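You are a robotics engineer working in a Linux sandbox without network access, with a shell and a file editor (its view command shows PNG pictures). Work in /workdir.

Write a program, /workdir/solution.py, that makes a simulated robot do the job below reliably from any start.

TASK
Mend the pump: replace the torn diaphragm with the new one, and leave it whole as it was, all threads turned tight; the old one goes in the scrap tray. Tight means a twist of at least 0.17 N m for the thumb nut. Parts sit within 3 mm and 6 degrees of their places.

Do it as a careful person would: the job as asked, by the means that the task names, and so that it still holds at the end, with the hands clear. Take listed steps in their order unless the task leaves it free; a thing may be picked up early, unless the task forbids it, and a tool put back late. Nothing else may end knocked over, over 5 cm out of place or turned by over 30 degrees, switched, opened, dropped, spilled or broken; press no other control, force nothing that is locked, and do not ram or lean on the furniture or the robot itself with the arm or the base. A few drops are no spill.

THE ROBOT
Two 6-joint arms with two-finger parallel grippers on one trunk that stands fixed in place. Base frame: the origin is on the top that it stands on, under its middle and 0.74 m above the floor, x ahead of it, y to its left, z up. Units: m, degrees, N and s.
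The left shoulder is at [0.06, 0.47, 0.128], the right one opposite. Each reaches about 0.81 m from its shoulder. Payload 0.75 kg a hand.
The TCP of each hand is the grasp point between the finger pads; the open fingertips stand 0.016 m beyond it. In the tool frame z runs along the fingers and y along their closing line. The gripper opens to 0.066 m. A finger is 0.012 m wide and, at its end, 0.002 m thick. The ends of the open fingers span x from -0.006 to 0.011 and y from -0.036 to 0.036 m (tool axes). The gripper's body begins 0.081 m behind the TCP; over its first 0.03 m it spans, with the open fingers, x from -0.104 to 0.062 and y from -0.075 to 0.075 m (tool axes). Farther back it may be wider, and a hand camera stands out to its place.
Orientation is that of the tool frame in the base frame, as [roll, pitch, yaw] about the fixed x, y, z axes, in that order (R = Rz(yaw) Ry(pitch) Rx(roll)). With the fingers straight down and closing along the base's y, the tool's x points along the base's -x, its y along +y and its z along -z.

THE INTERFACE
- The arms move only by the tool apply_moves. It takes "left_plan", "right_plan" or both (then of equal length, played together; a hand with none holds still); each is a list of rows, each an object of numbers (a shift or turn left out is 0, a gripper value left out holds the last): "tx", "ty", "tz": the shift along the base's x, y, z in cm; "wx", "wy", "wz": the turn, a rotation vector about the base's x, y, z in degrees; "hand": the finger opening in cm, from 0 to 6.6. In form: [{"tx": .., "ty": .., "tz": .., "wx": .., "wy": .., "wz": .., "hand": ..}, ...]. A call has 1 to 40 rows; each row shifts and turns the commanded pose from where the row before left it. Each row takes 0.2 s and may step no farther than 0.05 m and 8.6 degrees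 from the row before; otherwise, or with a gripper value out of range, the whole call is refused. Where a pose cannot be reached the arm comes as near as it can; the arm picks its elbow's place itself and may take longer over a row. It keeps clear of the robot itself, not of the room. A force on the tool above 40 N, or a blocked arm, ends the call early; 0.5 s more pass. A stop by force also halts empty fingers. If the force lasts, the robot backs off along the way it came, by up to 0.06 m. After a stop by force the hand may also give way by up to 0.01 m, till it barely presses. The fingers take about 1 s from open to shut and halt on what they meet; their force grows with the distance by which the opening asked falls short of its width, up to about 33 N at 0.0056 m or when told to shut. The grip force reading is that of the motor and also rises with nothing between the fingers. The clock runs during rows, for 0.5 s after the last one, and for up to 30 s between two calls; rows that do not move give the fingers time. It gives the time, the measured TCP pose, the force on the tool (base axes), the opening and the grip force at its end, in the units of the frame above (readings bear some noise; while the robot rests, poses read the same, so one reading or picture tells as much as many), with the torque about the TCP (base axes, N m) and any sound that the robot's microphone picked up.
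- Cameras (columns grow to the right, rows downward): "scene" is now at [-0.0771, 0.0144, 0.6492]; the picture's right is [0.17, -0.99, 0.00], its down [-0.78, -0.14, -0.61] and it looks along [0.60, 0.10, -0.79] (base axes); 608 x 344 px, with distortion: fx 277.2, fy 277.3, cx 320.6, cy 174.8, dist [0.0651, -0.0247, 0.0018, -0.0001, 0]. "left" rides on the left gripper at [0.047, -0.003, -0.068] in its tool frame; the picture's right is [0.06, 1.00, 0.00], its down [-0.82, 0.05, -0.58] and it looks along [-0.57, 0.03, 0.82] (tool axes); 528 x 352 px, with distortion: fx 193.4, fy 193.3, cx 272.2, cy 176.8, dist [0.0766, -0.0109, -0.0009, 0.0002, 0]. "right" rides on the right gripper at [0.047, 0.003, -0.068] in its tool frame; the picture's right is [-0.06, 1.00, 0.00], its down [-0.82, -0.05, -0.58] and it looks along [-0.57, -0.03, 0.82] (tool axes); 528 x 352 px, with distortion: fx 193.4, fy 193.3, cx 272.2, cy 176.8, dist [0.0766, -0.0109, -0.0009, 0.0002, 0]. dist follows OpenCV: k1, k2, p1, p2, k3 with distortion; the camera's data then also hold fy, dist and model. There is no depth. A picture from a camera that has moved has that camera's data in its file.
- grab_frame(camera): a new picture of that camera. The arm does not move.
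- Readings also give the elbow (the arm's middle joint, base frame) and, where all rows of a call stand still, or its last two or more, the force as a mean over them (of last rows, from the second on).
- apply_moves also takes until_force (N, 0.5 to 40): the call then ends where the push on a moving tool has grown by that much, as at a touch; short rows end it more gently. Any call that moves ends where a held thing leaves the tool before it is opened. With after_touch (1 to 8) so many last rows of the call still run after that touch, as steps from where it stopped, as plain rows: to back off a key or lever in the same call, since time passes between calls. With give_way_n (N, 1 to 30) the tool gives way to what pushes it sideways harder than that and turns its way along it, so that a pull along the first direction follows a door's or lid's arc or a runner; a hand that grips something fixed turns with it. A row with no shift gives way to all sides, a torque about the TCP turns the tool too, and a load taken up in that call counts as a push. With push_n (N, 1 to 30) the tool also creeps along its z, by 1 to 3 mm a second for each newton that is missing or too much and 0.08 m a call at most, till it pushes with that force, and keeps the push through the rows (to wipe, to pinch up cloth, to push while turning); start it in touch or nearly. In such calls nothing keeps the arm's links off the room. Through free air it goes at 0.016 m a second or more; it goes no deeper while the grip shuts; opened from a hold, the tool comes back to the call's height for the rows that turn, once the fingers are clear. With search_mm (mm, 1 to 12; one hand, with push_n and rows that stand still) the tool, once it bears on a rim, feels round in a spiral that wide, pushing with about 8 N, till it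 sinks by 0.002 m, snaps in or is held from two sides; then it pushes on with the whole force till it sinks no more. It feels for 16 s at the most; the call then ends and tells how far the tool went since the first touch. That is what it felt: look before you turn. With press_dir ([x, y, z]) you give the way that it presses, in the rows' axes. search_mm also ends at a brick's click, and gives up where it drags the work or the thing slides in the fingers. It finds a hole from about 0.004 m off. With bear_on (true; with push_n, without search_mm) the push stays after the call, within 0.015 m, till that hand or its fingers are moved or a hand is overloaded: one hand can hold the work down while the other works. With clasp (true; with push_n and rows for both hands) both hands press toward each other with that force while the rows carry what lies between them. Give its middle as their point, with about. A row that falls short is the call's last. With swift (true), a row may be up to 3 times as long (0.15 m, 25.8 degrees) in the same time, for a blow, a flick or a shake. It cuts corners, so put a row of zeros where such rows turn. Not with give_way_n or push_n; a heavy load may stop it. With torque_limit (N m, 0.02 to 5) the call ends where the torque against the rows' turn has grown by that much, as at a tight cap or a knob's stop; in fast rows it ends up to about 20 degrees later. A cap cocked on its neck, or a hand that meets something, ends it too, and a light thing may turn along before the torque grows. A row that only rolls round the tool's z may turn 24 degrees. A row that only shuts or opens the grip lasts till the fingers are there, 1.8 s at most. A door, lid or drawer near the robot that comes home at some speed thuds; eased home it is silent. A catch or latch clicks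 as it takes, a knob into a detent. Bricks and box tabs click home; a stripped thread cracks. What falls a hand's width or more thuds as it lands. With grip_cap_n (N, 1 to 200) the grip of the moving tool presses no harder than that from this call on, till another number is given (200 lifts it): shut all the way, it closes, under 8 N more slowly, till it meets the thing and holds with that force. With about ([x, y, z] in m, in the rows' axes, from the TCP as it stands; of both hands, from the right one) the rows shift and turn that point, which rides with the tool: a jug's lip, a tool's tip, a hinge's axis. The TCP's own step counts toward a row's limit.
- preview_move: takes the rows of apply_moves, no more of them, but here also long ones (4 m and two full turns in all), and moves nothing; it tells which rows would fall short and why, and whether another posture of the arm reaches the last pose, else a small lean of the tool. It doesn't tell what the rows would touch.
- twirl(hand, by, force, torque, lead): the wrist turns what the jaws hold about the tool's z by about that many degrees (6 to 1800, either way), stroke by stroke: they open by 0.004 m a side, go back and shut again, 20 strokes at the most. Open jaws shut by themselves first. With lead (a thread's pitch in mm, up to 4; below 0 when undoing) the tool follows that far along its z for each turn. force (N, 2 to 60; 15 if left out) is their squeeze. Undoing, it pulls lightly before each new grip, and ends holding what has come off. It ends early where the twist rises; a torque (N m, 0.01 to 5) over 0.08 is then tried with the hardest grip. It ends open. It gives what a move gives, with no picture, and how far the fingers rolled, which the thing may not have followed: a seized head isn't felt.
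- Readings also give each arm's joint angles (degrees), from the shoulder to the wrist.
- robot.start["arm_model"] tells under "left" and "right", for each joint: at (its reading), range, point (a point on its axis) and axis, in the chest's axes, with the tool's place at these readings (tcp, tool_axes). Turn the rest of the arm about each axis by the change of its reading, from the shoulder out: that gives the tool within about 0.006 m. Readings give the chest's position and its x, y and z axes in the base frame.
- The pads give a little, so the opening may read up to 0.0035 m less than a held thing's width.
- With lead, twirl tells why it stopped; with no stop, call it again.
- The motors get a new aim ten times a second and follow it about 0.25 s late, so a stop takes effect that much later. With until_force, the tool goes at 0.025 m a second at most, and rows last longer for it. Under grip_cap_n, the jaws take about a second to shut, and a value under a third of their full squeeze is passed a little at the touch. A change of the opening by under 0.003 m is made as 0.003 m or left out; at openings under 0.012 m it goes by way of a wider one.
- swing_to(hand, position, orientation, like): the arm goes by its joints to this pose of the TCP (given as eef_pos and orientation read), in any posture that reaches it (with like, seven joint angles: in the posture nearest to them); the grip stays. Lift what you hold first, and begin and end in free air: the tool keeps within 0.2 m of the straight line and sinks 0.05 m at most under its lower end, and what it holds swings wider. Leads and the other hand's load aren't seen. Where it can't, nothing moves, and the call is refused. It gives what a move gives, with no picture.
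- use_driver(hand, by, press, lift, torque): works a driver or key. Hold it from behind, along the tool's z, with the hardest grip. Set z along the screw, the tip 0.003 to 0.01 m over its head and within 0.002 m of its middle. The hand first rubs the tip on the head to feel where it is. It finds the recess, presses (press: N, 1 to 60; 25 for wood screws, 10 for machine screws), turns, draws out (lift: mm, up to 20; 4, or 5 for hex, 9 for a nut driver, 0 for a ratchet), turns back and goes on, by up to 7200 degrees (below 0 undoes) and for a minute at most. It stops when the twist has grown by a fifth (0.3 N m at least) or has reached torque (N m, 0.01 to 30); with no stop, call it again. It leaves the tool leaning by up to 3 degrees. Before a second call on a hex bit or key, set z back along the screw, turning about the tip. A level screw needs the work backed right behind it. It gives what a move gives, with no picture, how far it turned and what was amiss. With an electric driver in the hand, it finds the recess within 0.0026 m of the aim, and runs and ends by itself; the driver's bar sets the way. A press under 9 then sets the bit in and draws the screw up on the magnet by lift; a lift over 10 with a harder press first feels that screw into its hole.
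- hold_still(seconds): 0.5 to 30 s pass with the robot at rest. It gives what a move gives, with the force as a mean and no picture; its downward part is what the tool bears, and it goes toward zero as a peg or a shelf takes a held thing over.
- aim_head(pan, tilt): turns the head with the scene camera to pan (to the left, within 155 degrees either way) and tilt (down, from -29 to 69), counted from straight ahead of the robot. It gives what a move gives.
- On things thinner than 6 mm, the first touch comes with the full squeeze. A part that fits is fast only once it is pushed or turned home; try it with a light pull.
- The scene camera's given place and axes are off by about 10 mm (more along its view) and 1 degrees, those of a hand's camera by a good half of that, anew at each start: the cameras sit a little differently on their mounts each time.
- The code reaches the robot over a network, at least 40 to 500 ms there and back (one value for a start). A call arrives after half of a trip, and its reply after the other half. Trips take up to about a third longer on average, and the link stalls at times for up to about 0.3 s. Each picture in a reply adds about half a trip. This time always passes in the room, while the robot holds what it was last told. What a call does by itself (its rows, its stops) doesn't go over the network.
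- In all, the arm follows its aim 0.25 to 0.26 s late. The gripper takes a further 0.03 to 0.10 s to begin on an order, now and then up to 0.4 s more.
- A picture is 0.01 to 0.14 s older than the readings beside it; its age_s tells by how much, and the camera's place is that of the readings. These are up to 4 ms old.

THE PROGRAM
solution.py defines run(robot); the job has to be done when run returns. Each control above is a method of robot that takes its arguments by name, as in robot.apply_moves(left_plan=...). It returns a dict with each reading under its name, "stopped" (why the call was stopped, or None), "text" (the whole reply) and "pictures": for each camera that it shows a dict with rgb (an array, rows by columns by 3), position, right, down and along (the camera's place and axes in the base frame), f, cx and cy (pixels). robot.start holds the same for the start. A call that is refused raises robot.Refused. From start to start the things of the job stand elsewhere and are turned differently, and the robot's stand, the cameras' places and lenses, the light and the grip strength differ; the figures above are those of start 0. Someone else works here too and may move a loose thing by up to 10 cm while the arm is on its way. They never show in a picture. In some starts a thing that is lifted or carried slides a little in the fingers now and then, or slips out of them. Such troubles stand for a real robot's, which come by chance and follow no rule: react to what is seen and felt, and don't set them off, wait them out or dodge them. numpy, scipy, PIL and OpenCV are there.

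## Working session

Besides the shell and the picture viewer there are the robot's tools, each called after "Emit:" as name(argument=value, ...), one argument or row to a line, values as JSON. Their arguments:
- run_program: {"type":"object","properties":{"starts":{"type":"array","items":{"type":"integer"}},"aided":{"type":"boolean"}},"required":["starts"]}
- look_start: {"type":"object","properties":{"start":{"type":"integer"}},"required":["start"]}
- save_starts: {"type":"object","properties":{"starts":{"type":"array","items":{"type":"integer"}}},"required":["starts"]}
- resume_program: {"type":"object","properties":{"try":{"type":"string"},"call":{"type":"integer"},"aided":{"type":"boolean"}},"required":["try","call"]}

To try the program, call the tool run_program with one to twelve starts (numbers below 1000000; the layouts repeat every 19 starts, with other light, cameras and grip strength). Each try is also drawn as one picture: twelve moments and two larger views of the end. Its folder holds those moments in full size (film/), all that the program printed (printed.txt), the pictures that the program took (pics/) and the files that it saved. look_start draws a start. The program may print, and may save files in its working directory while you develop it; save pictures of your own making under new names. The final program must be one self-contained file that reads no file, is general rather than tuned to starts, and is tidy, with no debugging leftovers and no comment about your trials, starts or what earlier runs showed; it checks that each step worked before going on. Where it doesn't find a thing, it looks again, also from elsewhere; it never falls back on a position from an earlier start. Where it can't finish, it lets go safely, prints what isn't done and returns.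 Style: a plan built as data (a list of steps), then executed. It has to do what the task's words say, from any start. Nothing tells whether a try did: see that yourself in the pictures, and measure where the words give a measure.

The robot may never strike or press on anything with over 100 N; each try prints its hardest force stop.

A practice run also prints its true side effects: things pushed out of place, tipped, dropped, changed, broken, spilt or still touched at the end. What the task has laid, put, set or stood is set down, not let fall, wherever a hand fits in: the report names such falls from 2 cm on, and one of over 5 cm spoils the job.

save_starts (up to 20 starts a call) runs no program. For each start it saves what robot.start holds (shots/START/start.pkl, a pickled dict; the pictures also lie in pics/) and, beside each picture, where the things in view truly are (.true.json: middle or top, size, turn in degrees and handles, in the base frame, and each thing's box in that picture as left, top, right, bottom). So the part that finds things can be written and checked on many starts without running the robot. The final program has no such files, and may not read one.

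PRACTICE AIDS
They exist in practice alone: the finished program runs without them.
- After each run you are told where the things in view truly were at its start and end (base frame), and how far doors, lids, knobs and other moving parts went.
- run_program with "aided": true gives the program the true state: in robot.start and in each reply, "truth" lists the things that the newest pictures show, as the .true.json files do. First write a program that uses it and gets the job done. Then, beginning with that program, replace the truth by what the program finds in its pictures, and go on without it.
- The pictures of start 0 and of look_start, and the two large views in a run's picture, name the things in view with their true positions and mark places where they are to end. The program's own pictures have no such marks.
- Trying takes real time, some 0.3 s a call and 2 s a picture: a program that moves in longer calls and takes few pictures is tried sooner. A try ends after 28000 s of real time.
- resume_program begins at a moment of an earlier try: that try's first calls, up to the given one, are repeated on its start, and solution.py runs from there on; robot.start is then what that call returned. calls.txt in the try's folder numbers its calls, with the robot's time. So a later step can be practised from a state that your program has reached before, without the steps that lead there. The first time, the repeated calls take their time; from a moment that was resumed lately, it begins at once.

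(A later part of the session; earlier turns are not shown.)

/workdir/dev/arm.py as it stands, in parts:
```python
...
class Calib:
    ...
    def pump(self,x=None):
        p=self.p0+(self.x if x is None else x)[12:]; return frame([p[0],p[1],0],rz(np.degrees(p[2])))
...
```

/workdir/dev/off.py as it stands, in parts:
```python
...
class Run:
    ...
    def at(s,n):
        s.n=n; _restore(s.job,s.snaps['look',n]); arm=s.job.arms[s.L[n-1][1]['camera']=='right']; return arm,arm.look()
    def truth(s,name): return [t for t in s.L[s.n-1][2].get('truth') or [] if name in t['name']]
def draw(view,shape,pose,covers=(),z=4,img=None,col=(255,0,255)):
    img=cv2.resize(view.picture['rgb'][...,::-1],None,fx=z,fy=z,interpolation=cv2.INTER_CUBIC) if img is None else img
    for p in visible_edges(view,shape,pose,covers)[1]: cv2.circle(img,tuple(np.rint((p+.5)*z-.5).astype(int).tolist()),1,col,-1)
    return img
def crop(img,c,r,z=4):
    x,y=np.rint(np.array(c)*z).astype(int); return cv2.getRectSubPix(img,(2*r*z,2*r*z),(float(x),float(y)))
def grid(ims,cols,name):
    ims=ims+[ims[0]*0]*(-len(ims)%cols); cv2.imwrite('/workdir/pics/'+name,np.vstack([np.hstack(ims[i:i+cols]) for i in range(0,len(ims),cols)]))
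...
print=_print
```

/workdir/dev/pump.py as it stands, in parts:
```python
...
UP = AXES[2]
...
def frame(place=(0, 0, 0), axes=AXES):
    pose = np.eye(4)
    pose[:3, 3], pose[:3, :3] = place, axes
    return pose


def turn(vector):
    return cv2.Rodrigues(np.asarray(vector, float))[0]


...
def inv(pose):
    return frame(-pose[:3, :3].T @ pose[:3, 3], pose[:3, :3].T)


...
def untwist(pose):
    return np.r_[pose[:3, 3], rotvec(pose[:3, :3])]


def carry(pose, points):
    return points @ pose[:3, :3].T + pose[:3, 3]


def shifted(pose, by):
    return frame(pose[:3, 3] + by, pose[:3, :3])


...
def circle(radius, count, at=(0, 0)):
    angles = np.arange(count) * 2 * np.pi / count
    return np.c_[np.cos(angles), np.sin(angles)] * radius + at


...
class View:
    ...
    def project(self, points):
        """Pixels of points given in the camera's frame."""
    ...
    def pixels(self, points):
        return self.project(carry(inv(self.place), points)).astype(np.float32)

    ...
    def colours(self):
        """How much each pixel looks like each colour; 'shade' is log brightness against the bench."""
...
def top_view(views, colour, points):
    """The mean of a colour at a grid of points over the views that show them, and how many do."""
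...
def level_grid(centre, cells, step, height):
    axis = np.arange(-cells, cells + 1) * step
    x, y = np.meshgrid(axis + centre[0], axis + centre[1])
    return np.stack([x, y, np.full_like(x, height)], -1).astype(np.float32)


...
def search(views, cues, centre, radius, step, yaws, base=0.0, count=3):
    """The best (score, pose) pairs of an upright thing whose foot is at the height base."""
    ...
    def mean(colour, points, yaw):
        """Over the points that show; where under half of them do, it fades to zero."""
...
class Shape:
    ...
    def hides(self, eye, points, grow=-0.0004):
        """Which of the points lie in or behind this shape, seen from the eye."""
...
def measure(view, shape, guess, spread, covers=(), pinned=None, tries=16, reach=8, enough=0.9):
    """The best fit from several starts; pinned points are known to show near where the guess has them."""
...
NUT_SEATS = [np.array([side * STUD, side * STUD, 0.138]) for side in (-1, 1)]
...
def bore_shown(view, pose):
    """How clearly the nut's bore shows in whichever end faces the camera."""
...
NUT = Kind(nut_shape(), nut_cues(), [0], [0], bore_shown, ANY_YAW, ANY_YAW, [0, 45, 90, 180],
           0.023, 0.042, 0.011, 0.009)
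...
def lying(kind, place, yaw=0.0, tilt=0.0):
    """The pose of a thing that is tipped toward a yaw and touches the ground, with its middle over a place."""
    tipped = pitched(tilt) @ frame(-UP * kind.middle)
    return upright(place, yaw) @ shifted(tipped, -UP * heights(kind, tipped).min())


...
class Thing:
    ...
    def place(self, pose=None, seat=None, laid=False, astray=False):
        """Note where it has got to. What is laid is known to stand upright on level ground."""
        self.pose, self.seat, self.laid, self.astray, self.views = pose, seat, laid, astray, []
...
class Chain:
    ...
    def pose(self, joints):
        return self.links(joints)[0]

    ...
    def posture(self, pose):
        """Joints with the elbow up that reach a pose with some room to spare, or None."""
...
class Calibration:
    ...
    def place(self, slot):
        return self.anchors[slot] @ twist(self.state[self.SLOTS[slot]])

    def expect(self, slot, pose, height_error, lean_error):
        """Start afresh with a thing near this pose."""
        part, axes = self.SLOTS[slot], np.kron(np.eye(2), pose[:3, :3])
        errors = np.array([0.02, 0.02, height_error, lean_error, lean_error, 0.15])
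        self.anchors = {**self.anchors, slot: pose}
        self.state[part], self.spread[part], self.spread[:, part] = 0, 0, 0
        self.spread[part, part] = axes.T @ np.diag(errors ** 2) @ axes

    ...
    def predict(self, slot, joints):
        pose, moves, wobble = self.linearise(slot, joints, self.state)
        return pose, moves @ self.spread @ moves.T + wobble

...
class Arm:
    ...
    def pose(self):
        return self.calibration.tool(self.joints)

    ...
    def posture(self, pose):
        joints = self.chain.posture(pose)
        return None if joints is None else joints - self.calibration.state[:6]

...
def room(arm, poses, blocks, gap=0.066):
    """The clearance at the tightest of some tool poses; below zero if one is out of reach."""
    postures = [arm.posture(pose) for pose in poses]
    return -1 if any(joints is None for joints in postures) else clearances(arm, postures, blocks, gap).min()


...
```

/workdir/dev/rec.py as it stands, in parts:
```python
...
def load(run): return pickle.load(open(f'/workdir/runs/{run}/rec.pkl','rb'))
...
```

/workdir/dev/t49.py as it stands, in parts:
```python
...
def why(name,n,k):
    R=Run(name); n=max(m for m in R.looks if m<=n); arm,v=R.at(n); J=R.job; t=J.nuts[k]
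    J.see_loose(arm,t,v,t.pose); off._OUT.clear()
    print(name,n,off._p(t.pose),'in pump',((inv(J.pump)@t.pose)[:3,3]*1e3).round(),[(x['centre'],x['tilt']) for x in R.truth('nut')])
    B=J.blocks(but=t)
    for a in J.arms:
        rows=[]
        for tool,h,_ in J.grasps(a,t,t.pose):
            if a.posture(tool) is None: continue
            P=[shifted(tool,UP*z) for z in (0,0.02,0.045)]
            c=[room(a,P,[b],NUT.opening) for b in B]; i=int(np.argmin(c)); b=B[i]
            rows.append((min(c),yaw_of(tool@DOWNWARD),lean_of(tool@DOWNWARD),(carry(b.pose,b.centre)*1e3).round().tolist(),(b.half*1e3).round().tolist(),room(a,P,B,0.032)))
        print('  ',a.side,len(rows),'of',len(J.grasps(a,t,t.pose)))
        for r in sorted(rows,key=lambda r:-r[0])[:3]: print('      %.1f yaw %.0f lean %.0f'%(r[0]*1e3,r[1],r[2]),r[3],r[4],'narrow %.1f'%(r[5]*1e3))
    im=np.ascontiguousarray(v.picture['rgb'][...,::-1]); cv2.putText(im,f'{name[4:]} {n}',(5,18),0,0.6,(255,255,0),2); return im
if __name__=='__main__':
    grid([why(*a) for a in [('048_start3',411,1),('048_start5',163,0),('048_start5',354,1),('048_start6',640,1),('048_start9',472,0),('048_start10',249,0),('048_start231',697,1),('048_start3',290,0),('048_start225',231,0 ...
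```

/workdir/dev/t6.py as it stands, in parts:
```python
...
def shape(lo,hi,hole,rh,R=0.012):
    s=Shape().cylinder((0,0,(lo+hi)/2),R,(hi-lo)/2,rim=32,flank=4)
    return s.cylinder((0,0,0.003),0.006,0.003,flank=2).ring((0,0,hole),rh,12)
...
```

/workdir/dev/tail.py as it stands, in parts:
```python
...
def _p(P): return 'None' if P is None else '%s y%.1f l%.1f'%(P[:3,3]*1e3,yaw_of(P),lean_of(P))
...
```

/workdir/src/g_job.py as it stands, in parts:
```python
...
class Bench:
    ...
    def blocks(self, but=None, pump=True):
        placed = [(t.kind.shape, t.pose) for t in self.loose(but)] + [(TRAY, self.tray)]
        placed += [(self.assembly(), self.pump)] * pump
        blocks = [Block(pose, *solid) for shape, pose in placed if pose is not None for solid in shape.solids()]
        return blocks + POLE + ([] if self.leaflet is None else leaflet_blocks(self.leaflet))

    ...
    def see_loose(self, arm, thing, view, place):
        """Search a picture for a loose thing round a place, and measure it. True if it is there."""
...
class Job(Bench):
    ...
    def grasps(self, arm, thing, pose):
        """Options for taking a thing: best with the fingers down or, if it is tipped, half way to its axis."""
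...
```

```bash
cd /workdir/dev && python - <<'P'
from off import *
import off
R=Run('048_start225'); ims=[]
for n in (220,222,224,226,228,231):
    arm,v=R.at(n); t=R.job.nuts[0]
    c=v.pixels(np.array([[0.379,0.163,0.012]]))[0]
    im=cv2.resize(v.picture['rgb'][...,::-1],None,fx=4,fy=4,interpolation=cv2.INTER_CUBIC)
    y=cv2.resize((v.colours['yellow']*255).astype(np.uint8),None,fx=4,fy=4,interpolation=cv2.INTER_NEAREST)
    ims.append(np.vstack([crop(im,c,33),cv2.cvtColor(crop(y,c,33),cv2.COLOR_GRAY2BGR)]))
grid(ims,6,'a.png')
P
cd ..; for r in 032_start100 043_start215 043_start221 048_start8 048_start225; do echo == $r; grep -A32 "> find .* nut" runs/$r/trace.txt | grep -A22 "seated.*True\|askew.*True" | grep "seated\|askew\|roll\|!!" | head -14 | cut -c1-120; done; grep -B1 "askew" runs/048_*/trace.txt | grep "fit#" | awk '{print $4}' | sort | uniq -c | tail -12 | tr '\n' ' '
```

```text
== 032_start100
 205     seated second nut True [ 18.5  18.5 142.7]
 219     roll -10 Mz -0.03 F[ 0.8  3.1 -0.2] gap 0.0224 True
 220     roll -0 Mz -0.01 F[ 1.6  2.6 -0.3] gap 0.0224 True
 221     roll 10 Mz 0.0 F[ 1.8  3.3 -0.4] gap 0.0224 True
 222     roll 20 Mz 0.0 F[ 0.2  2.7 -0.3] gap 0.0224 True
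 228     roll 140 Mz -0.04 F[0.  2.2 0.4] gap 0.0228 True
 232     roll 140 Mz -0.01 F[-0.1 -1.9  0.3] gap 0.022 True
== 043_start215
 194     seated second nut True [ 18.5  18.5 141.1]
 208     roll -15 Mz -0.13 F[ 0.8 -0.3  0.4] gap 0.0226 True
 209     roll -4 Mz -0.03 F[0.1 2.1 0.2] gap 0.0226 True
 210     roll 6 Mz -0.06 F[0.9 0.8 0.4] gap 0.0226 True
 211     roll 16 Mz -0.02 F[ 0.7  1.7 -0.1] gap 0.0226 True
 216     roll 136 Mz 0.01 F[ 1.2 -1.3  1. ] gap 0.0232 True
 226     roll 136 Mz 0.0 F[ 0.1  1.9 -0.3] gap 0.0232 True
 231     roll 136 Mz 0.03 F[ 0.8 -0.9 -0.2] gap 0.0229 True
== 043_start221
 128     seated first nut True [-18.5 -18.5 142.4]
 144     roll -9 Mz 0.03 F[-0.3  0.8 -1.1] gap 0.0223 True
 145     roll 1 Mz 0.0 F[0.1 1.1 0.4] gap 0.0223 True
 146     roll 11 Mz 0.01 F[ 1.  -1.3  1. ] gap 0.0223 True
 147     roll 21 Mz 0.0 F[ 0.6  0.4 -0.3] gap 0.0223 True
 155     roll 142 Mz 0.0 F[-0.6  3.   0.3] gap 0.0229 True
 165     roll 142 Mz -0.04 F[-0.2  1.5  0.7] gap 0.0223 True
== 048_start8
 123     seated first nut True [-18.5 -18.5 141.6]
 142     roll -11 Mz -0.01 F[0.7 1.7 0.2] gap 0.0223 True
 143     roll -1 Mz 0.01 F[-0.2  0.5  0.4] gap 0.0223 True
 144     roll 9 Mz 0.0 F[-0.9  2.   0.1] gap 0.0223 True
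 145     roll 19 Mz 0.02 F[0.3 0.8 0.4] gap 0.0223 True
 150     roll 139 Mz -0.01 F[ 0.6 -2.  -0.5] gap 0.0231 True
 159     roll 139 Mz -0.02 F[ 0.4 -0.6  0.4] gap 0.0223 True
 164     roll 140 Mz -0.01 F[-0.4  0.3  0.4] gap 0.0229 True
 475     seated first nut True [-18.5 -18.5 141.7]
 487     roll -12 Mz -0.2 F[-0.2  0.6 -0.3] gap 0.0229 True
 488     roll -2 Mz -0.13 F[ 1.5 -0.3 -0.5] gap 0.0223 True
 489     roll 9 Mz 0.0 F[ 0.6 -0.3  0.9] gap 0.0221 True
 490     roll 19 Mz -0.03 F[-0.4 -1.5 -0.4] gap 0.0221 True
 498     roll 139 Mz 0.04 F[0.3 0.3 0.5] gap 0.0231 True
== 048_start225
 117     seated first nut True [-18.5 -18.5 141.8]
 134     roll -8 Mz -0.44 F[-0.6  0.6 -0.1] gap 0.0225 True
 135     roll 2 Mz -0.25 F[0.3 1.3 1.9] gap 0.0229 True
 136     roll 13 Mz -0.13 F[-1.6  1.7  1.4] gap 0.0226 True
 137     roll 22 Mz -0.32 F[-2.1  3.1  4.6] gap 0.0221 True
 137 !! back: the first nut does not come loose
 151     roll -9 Mz -0.45 F[0.5 0.1 0. ] gap 0.0224 True
 431     askew second nut True
 448     roll -7 Mz 0.01 F[-1.3  0.8  0.6] gap 0.0241 True
 449     roll 3 Mz -0.01 F[-1.1 -0.4  0. ] gap 0.0241 True
 450     roll 13 Mz -0.01 F[-1.7 -2.4  0.3] gap 0.0241 True
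 451     roll 23 Mz -0.02 F[-1.2 -1.8 -0.4] gap 0.0241 True
 457     roll 144 Mz -0.02 F[-0.1  0.5 -0.1] gap 0.0231 True
 460 !! RESULT True 33
      1 q0.54       1 q0.55       2 q0.57       2 q0.58       2 q0.59       3 q0.60       2 q0.61       1 q0.63       1 q0.64       2 q0.65       1 q0.73       1 q0.90 
```

View /workdir/pics/a.png

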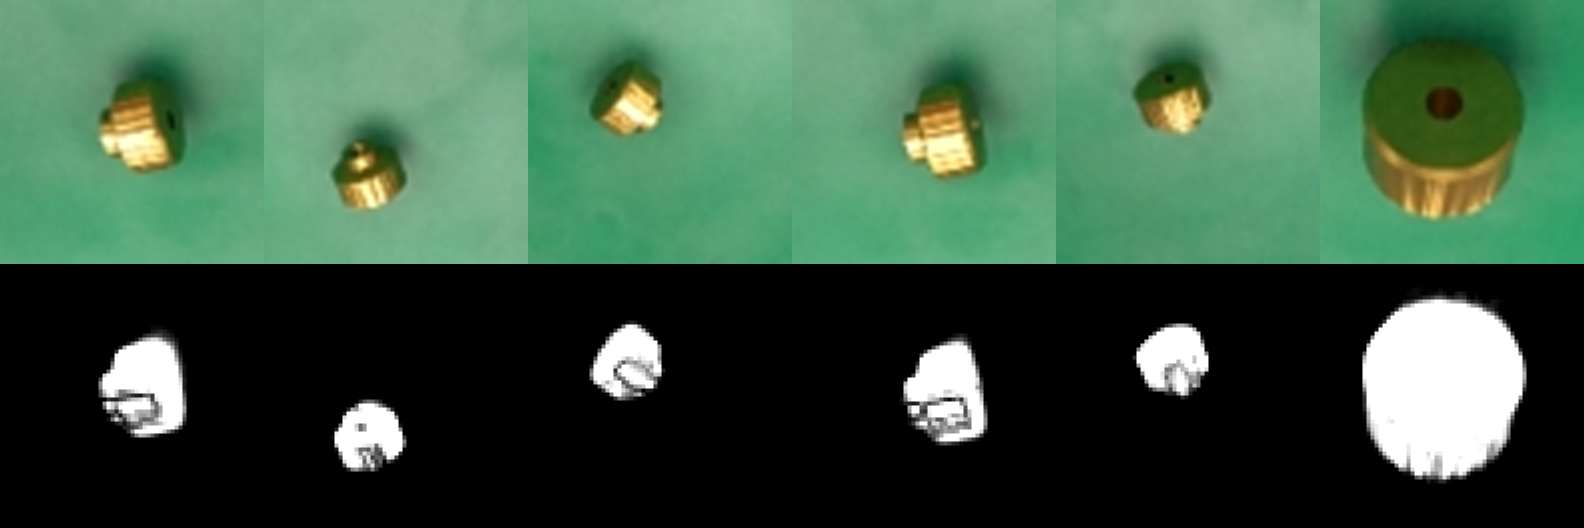

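```bash
cd /workdir/dev && cat > t50.py <<'P'
# dataset: every look made while a nut was loose and not laid, with the truth
from off import *
import off,glob,sys,copy
out=[]
for d in sorted(glob.glob('/workdir/runs/048_*'))+['/workdir/runs/047_start%d'%k for k in (225,231,414,416)]:
    name=os.path.basename(d); R=Run(name)
    for n in R.looks:
        s=R.snaps['look',n]
        for k in (0,1):
            t=s['things'][k]
            if t['pose'] is None or t['laid'] or any(a['load']==t['name'] for a in s['arms']): continue
            tr=[(x['centre'],x['tilt']) for x in R.L[n-1][2].get('truth') or [] if 'nut' in x['name']]
            out.append((name,n,k,R.L[n-1][1]['camera'],t['astray'],t['pose'][:3,3].round(3).tolist(),tr))
pickle.dump(out,open('t50.pkl','wb')); print(len(out))
P
python t50.py; python - <<'P'
from off import *
import off
R=Run('048_start225'); arm,v=R.at(231); t=R.job.nuts[0]; off._OUT.clear()
print(R.L[230][2]['truth'][0].keys())
g,S=arm.calibration.predict('loose',arm.joints); print(np.sqrt(np.diag(S))*off._MM)
ims=[]
for extra in (0,60):
    if extra: v.image=np.dstack([v.image,extra*cv2.GaussianBlur(v.colours['yellow'],(0,0),0.6)])
    for tries,reach in ((16,8),(60,8),(16,24),(60,24)):
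        f=measure(v,NUT.shape,g,S,tries=tries,reach=reach); print(extra,tries,reach,f.quality,untwist(inv(g)@f.pose)*off._MM)
        ims.append(crop(draw(v,NUT.shape,f.pose),v.project(carry(f.pose,UP*0.011)),40))
grid(ims,4,'a.png')
P
```

```text
1363
dict_keys(['name', 'centre', 'size', 'yaw', 'tilt', 'foot_top_z'])
[4.1 5.6 5.6 3.4 2.2 4.8]
0 16 8 0.4696969696969697 [ 3.2 -0.6 -6.1  0.1  0.1 -0.1]
0 60 8 0.9393939393939394 [  1.6   0.  -17.2   1.5   1.6   0.7]
0 16 24 0.48484848484848486 [ 3.3 -0.2 -6.2  0.9 -0.  -0.1]
0 60 24 0.9393939393939394 [  1.6   0.  -17.2   1.5   1.6   0.7]
60 16 8 0.48484848484848486 [ 2.7 -0.2 -5.2  0.4 -0.1 -0. ]
60 60 8 0.8939393939393939 [  1.8  -0.2 -17.    1.    1.2   0.6]
60 16 24 0.8939393939393939 [  1.8  -0.2 -17.    1.    1.2   0.6]
60 60 24 0.8939393939393939 [  1.8  -0.2 -17.    1.    1.2   0.6]
```

View /workdir/pics/a.png

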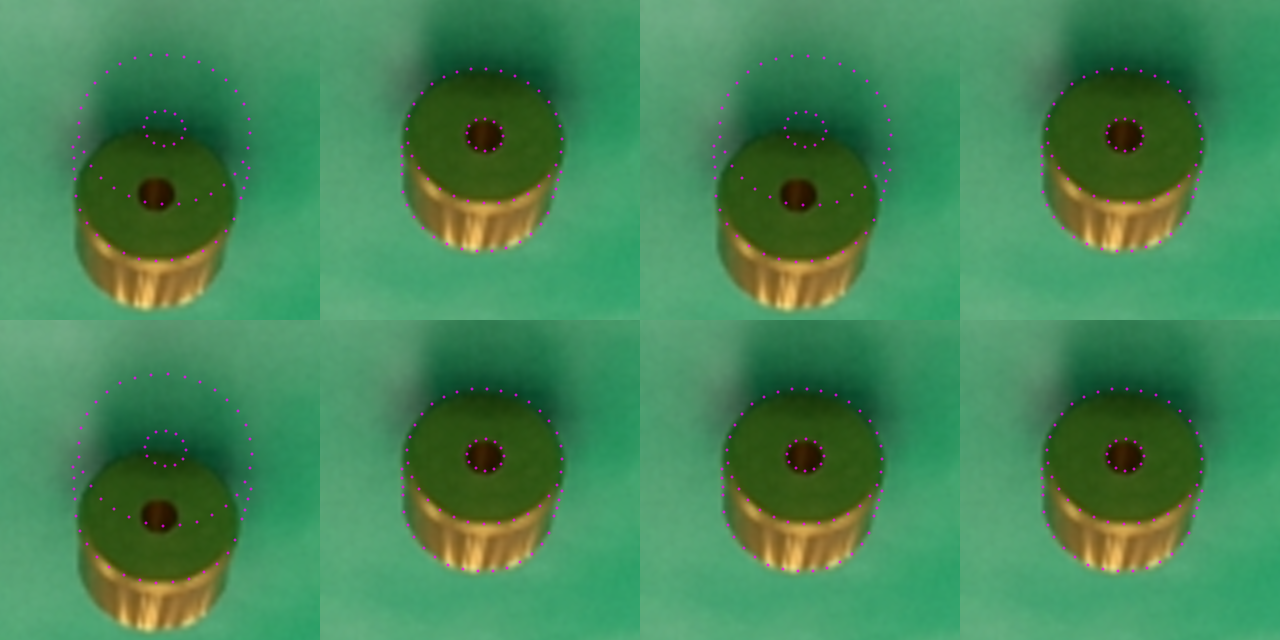

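```bash
cd /workdir/dev && cat > t51.py <<'P'
# per look and true loose nut: the search hit, the silhouette scores of all lies and their edge fits
from off import *
import off,sys
D=pickle.load(open('t50.pkl','rb')); out=[]; R=None; done=set()
LIES=[(yaw,tilt) for tilt in NUT.tilts for yaw in (range(0,360,15) if tilt%180 else [0])]
def lies(view,place):
    step=0.0008; wide,narrow=(level_grid(place[:2],c,step,place[2]+NUT.middle) for c in (42,28))
    yellow,shown=top_view([view],'yellow',wide); eye=view.place[:3,3]; beyond=eye+1.5*(narrow.reshape(-1,3)-eye); A=[];P=[];S=[]
    for yaw,tilt in LIES:
        lie=lying(NUT,place,yaw,tilt)
        fig=NUT.shape.hides(carry(inv(lie),eye),carry(inv(lie),beyond),0).reshape(narrow.shape[:2]).astype(np.float32)
        m=cv2.matchTemplate(shown*(2*yellow-1),fig,cv2.TM_CCORR); _,a,_,c=cv2.minMaxLoc(m)
        band=cv2.dilate(fig,np.ones((11,11),np.uint8))-cv2.dilate(fig,np.ones((3,3),np.uint8)); w=(slice(c[1],c[1]+57),slice(c[0],c[0]+57))
        S.append((fig.sum()*step**2,(yellow[w]*fig).sum()/fig.sum(),(yellow[w]*band).sum()/band.sum(),(shown[w]*fig).sum()/fig.sum()))
        A.append(a*step**2); P.append(shifted(lie,np.r_[np.subtract(c,14)*step,0]))
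    B=[bore_shown(view,inv(view.place)@p) for p in P]
    return np.array(A),np.array(B,float),np.array(S),P,shown[24:-24,24:-24].mean()
for name,n,k,cam,astray,pos,tr in D[int(sys.argv[1])::1]:
    if sum(map(ord,name))%2!=int(sys.argv[2]): continue
    if R is None or R.name!=name: R=Run(name); R.name=name
    if (name,n) in done: continue
    done.add((name,n)); arm,v=R.at(n); J=R.job
    if arm.load: continue
    for c,tilt in tr:
        c=np.array(c); base=min((0,0.012,0.036,0.138),key=lambda b:abs(c[2]-0.010-b))
        if c[2]>0.14 and min(np.linalg.norm(carry(frame(J.pump[:3,3],J.pump[:3,:3]),s)[:2]-c[:2]) for s in NUT_SEATS)<0.016 and tilt<40: continue
        if np.linalg.norm(c[:2]-arm.pose[:2,3])>0.2: continue
        sc,hit=search([v],NUT.cues,c[:2],0.03,0.0015,[0],base,1)[0]
        if sc<0.45: out.append((name,n,cam,c,tilt,sc,None)); continue
        A,B,S,P,sh=lies(v,hit[:3,3]); s=A/max(A.max(),300e-6)+0.2*B; Q=np.full(len(P),np.nan)
        cal=copy.deepcopy(arm.calibration) if 0 else None
        for i in {int(np.flatnonzero([t==T for _,t in LIES])[np.argmax(s[[t==T for _,t in LIES]])]) for T in NUT.tilts}:
            arm.calibration.expect('loose',P[i],0.005,0.08)
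            Q[i]=measure(v,NUT.shape,*arm.calibration.predict('loose',arm.joints),pinned=at(NUT.middle,circle(0.015,2)),tries=6).quality
        out.append((name,n,cam,c,tilt,sc,dict(A=A,B=B,S=S,Q=Q,sh=sh,eye=v.place[:3,3],hit=hit[:3,3],P=np.array(P))))
    off._OUT.clear(); off._FITS.clear()
pickle.dump(out,open('t51_%s.pkl'%sys.argv[2],'wb')); print(len(out))
P
(time python t51.py 0 0) > t51a.log 2>&1 & (time python t51.py 0 1) > t51b.log 2>&1; wait; cat t51a.log t51b.log
```

```text
535

real	2m0.671s
user	1m57.957s
sys	0m1.840s
461

real	1m51.407s
user	1m48.513s
sys	0m2.128s
```

```bash
cd /workdir/dev && cat > t52.py <<'P'
import pickle,numpy as np,collections
D=pickle.load(open('t51_0.pkl','rb'))+pickle.load(open('t51_1.pkl','rb'))
T=np.array([t for t in (0,45,90,180) for y in (range(0,360,15) if t%180 else [0])]); cls=lambda t:min((0,45,90,180),key=lambda c:abs(c-t))
G=[d for d in D if d[6] is not None and d[5]>0.8 and d[6]['sh']>0.8]
print(len(D),len(G),collections.Counter(cls(d[4]) for d in G))
def score(r,wb=0.2,wq=0,up=0.05):
    s=r['A']/max(r['A'].max(),300e-6)+wb*r['B']+up*(T==0)
    q=np.array([np.nanmax(r['Q'][T==t]) for t in T]); return s+wq*q
for wb,wq,up in ((0.2,0,0.05),(0.2,0,0),(0.1,0,0.02),(0,0,0),(0.2,0.2,0.02),(0.2,0.5,0.02),(0.1,0.3,0.02),(0.1,0.15,0.02)):
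    C=collections.Counter((cls(d[4]),int(T[score(d[6],wb,wq,up).argmax()])) for d in G)
    # votes over an episode
    E=collections.Counter(); votes={}; bad=[]
    for d in G:
        key=(d[0],tuple((d[3]*200).round()),cls(d[4])); v,m=votes.get(key,(0,0)); v=0.8*v+score(d[6],wb,wq,up); votes[key]=(v,m+1)
        if m>=1:
            E[cls(d[4]),int(T[v.argmax()])]+=1
            if cls(d[4])!=T[v.argmax()]: bad.append((d[0][4:],d[1],d[4],int(T[v.argmax()])))
    print(wb,wq,up,'single wrong',sum(n for (a,b),n in C.items() if a!=b),{k:n for k,n in C.items() if k[0]!=k[1]},'| votes wrong',len(bad),'of',sum(E.values()),{k:n for k,n in E.items() if k[0]!=k[1]})
    if (wb,wq,up) in((0.2,0,0.05),(0.1,0.3,0.02)): print('    ',bad)
P
python t52.py
```

```text
996 870 Counter({0: 398, 90: 348, 180: 70, 45: 54})
0.2 0 0.05 single wrong 111 {(0, 45): 8, (0, 90): 5, (90, 45): 42, (90, 0): 18, (45, 90): 6, (0, 180): 13, (90, 180): 2, (180, 0): 4, (180, 90): 1, (180, 45): 10, (45, 0): 2} | votes wrong 18 of 764 {(90, 45): 16, (0, 180): 1, (180, 45): 1}
     [('start1', 348, 90, 45), ('start7', 425, 0, 180), ('start0', 241, 180, 45), ('start0', 292, 90, 45), ('start231', 695, 90, 45), ('start231', 709, 90, 45), ('start231', 723, 90, 45), ('start231', 727, 90, 45), ('start231', 729, 90, 45), ('start231', 740, 90, 45), ('start231', 742, 90, 45), ('start231', 744, 90, 45), ('start225', 172, 90, 45), ('start225', 176, 90, 45), ('start225', 180, 90, 45), ('start225', 183, 90, 45), ('start225', 187, 90, 45), ('start225', 190, 90, 45)]
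0.2 0 0 single wrong 163 {(0, 180): 67, (0, 90): 13, (0, 45): 14, (90, 45): 46, (45, 90): 6, (90, 180): 3, (90, 0): 3, (180, 90): 1, (180, 45): 10} | votes wrong 48 of 764 {(0, 90): 5, (0, 45): 7, (90, 45): 16, (0, 180): 19, (180, 45): 1}
0.1 0 0.02 single wrong 150 {(0, 180): 46, (0, 90): 25, (0, 45): 12, (90, 45): 31, (90, 0): 9, (45, 90): 7, (90, 180): 3, (180, 45): 15, (180, 90): 1, (45, 0): 1} | votes wrong 40 of 764 {(0, 90): 5, (0, 45): 5, (90, 45): 7, (0, 180): 21, (180, 90): 1, (180, 45): 1}
0 0 0 single wrong 305 {(0, 90): 51, (0, 180): 145, (0, 45): 27, (90, 45): 39, (90, 0): 2, (45, 0): 3, (45, 180): 5, (45, 90): 8, (90, 180): 5, (180, 0): 1, (180, 90): 7, (180, 45): 12} | votes wrong 253 of 764 {(0, 180): 185, (0, 90): 13, (0, 45): 18, (90, 45): 7, (45, 180): 4, (45, 0): 2, (180, 45): 18, (180, 90): 6}
0.2 0.2 0.02 single wrong 76 {(0, 45): 6, (0, 90): 5, (90, 45): 43, (45, 90): 3, (90, 180): 3, (0, 180): 6, (90, 0): 4, (180, 0): 1, (180, 90): 1, (180, 45): 4} | votes wrong 16 of 764 {(180, 45): 1, (90, 45): 13, (0, 180): 1, (0, 45): 1}
0.2 0.5 0.02 single wrong 66 {(0, 45): 5, (90, 45): 46, (45, 90): 2, (90, 180): 4, (0, 90): 2, (90, 0): 4, (180, 0): 2, (180, 45): 1} | votes wrong 12 of 764 {(180, 0): 1, (90, 45): 10, (0, 45): 1}
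0.1 0.3 0.02 single wrong 71 {(0, 45): 5, (0, 90): 7, (90, 45): 34, (90, 0): 7, (45, 90): 3, (0, 180): 3, (180, 0): 2, (180, 90): 1, (180, 45): 8, (90, 180): 1} | votes wrong 9 of 764 {(90, 45): 6, (180, 90): 1, (0, 180): 1, (0, 45): 1}
     [('start225', 570, 90, 45), ('start0', 241, 180, 90), ('start231', 709, 90, 45), ('start231', 723, 90, 45), ('start231', 727, 90, 45), ('start231', 740, 90, 45), ('start231', 744, 90, 45), ('start6', 226, 0, 180), ('start6', 301, 0, 45)]
0.1 0.15 0.02 single wrong 76 {(0, 45): 5, (0, 90): 11, (90, 45): 30, (90, 0): 5, (45, 90): 3, (90, 180): 2, (0, 180): 7, (180, 0): 1, (180, 45): 11, (180, 90): 1} | votes wrong 11 of 764 {(0, 90): 1, (90, 45): 7, (180, 90): 1, (0, 180): 1, (0, 45): 1}
```

```bash
cd /workdir/dev && cat > t53.py <<'P'
from off import *
import off
cases=[('048_start3',398,411,1),('048_start5',145,163,0),('048_start5',340,354,1),('048_start6',616,640,1),('048_start9',453,472,0),('048_start10',232,249,0),('048_start231',672,697,1),('048_start6',410,447,0)]
ims=[]
for name,a,b,k in cases:
    R=Run(name); best=None
    for side in ('left','right'):
        ns=[n for n in R.looks if a<n<=b and R.L[n-1][1]['camera']==side]
        for n in ns[::-1]:
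            arm,v=R.at(n); J=R.job; t=J.nuts[k]
            if t.pose is None or not J.see_loose(arm,t,v,t.pose): continue
            tr=R.truth('nut'); 
            if min(np.linalg.norm(np.array(x['centre'])[:2]-t.pose[:2,3]) for x in tr)>0.03: continue
            B=J.blocks(but=t); res=[]
            def top(tools,gap):
                c=[(room(arm,[shifted(T,UP*z) for z in (0,0.02,0.045)],B,gap),i) for i,T in enumerate(tools) if arm.posture(T) is not None]
                if not c: return 'none'
                m,i=max(c); P=[shifted(tools[i],UP*z) for z in (0,0.02,0.045)]; j=np.argmin([room(arm,P,[q],gap) for q in B])
                return '%.0f(%s)'%(m*1e3,(B[j].half*1e3).round().astype(int).tolist())
            base=[g[0] for g in J.grasps(arm,t,t.pose)]; mid=carry(t.pose,UP*0.011)
            about=lambda T,ax,d: frame(mid)@frame(axes=turn(ax*np.radians(d)))@frame(-mid)@T
            rolled=[about(T,T[:3,0]*(1,1,0)/np.linalg.norm(T[:2,0]),d) for T in base for d in (0,-18,18)]
            yawed=[about(T,UP,d) for T in base for d in (0,-15,15)]
            anyyaw=[about(T,UP,d) for T in base[:7] for d in range(0,360,30)]
            print(name[4:],side,'fitter' if arm is J.fitter else '',n,off._p(t.pose),[x['tilt'] for x in tr],'| base',top(base,0.042),'narrow',top(base,0.033),'roll',top(rolled,0.042),'yaw',top(yawed,0.042),'any',top(anyyaw,0.01))
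            if best is None:
                best=np.ascontiguousarray(v.picture['rgb'][...,::-1]); cv2.putText(best,f'{name[4:]} {n}',(5,18),0,0.6,(255,255,0),2); ims.append(best)
            break
grid(ims,3,'a.png')
P
python t53.py
```

```text
start3 left fitter 407 [175.3 133.8  -0.1] y-0.0 l0.9 [90, 0] | base -4([210, 96, 10]) narrow -1([74, 54, 6]) roll 1([74, 54, 6]) yaw -4([9, 0, 0]) any 5([74, 54, 6])
start3 right  411 [186.1 137.5  11.9] y12.4 l93.0 [90, 0] | base -13([27, 27, 14]) narrow -13([27, 27, 14]) roll -11([27, 27, 14]) yaw -12([27, 27, 14]) any -10([27, 27, 14])
start5 left fitter 159 [114.9 147.8  11.7] y-136.8 l89.9 [90, 0] | base 2([74, 54, 6]) narrow 4([74, 54, 6]) roll 3([74, 54, 6]) yaw 3([74, 54, 6]) any 21([74, 54, 6])
start5 right  163 [110.3 153.4  11.7] y34.3 l91.2 [90, 0] | base -7([27, 27, 14]) narrow -7([27, 27, 14]) roll -7([27, 27, 14]) yaw -7([27, 27, 14]) any -6([27, 27, 14])
start5 left fitter 349 [ 59.9 -18.1  11.8] y-9.2 l91.7 [90, 90] | base -12([27, 27, 14]) narrow -13([0, 0, 20]) roll -12([0, 0, 20]) yaw -12([0, 0, 20]) any -14([0, 0, 20])
start5 right  354 [ 29.3 -16.5  12. ] y41.4 l90.0 [90, 90] | base -41([0, 0, 20]) narrow -39([0, 0, 20]) roll -40([0, 0, 20]) yaw -35([0, 0, 20]) any -26([0, 0, 20])
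start6 left fitter 637 [ -5.5 115.9  14.3] y-180.0 l179.0 [180, 0] | base -15([210, 30, 149]) narrow -12([210, 96, 10]) roll -3([210, 96, 10]) yaw -10([210, 96, 10]) any -6([210, 96, 10])
start6 right  640 [ -9.8 126.9  -0.3] y0.0 l1.2 [180, 0] | base -13([0, 0, 20]) narrow -13([0, 0, 20]) roll -13([0, 0, 20]) yaw -13([0, 0, 20]) any -11([210, 96, 10])
start9 left fitter 464 [210.6  83.7  11.8] y-18.3 l86.9 [94, 0] | base -1([74, 54, 6]) narrow 0([74, 54, 6]) roll 3([74, 54, 6]) yaw 4([74, 54, 6]) any 7([74, 54, 6])
start9 right  472 [242.1  91.5  11.4] y167.2 l90.4 [94, 0] | base -1000([27, 27, 1]) narrow -1000([27, 27, 1]) roll 22([74, 54, 6]) yaw 28([74, 54, 6]) any 25([74, 54, 6])
start10 left fitter 249 [ 36.4 194.9  11.9] y-108.3 l89.9 [90, 0] | base -24([210, 96, 10]) narrow -22([210, 30, 149]) roll -23([210, 96, 10]) yaw -24([210, 96, 10]) any -7([210, 96, 10])
start231 left fitter 692 [ 83.8 -53.7   4.1] y-179.1 l45.5 [90, 90] | base -2([9, 0, 0]) narrow -2([9, 0, 0]) roll 5([27, 27, 14]) yaw 0([27, 27, 14]) any -1([0, 0, 20])
start231 right  697 [ 76.  -33.2  11.7] y105.5 l95.3 [90, 90] | base 2([75, 2, 15]) narrow 2([75, 2, 15]) roll 2([75, 2, 15]) yaw 2([75, 2, 15]) any 2([75, 2, 15])
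start6 left fitter 436 [ 59.4 -64.3   4.1] y-120.2 l46.2 [180, 0] | base -25([0, 0, 290]) narrow -25([0, 0, 290]) roll 2([210, 30, 149]) yaw -12([0, 0, 290]) any 17([27, 27, 1])
start6 right  446 [ 45.8 -66.4  16.6] y-180.0 l178.9 [180, 0] | base 15([27, 27, 1]) narrow 16([0, 0, 20]) roll 17([0, 0, 20]) yaw 15([27, 27, 1]) any 15([0, 0, 20])
```

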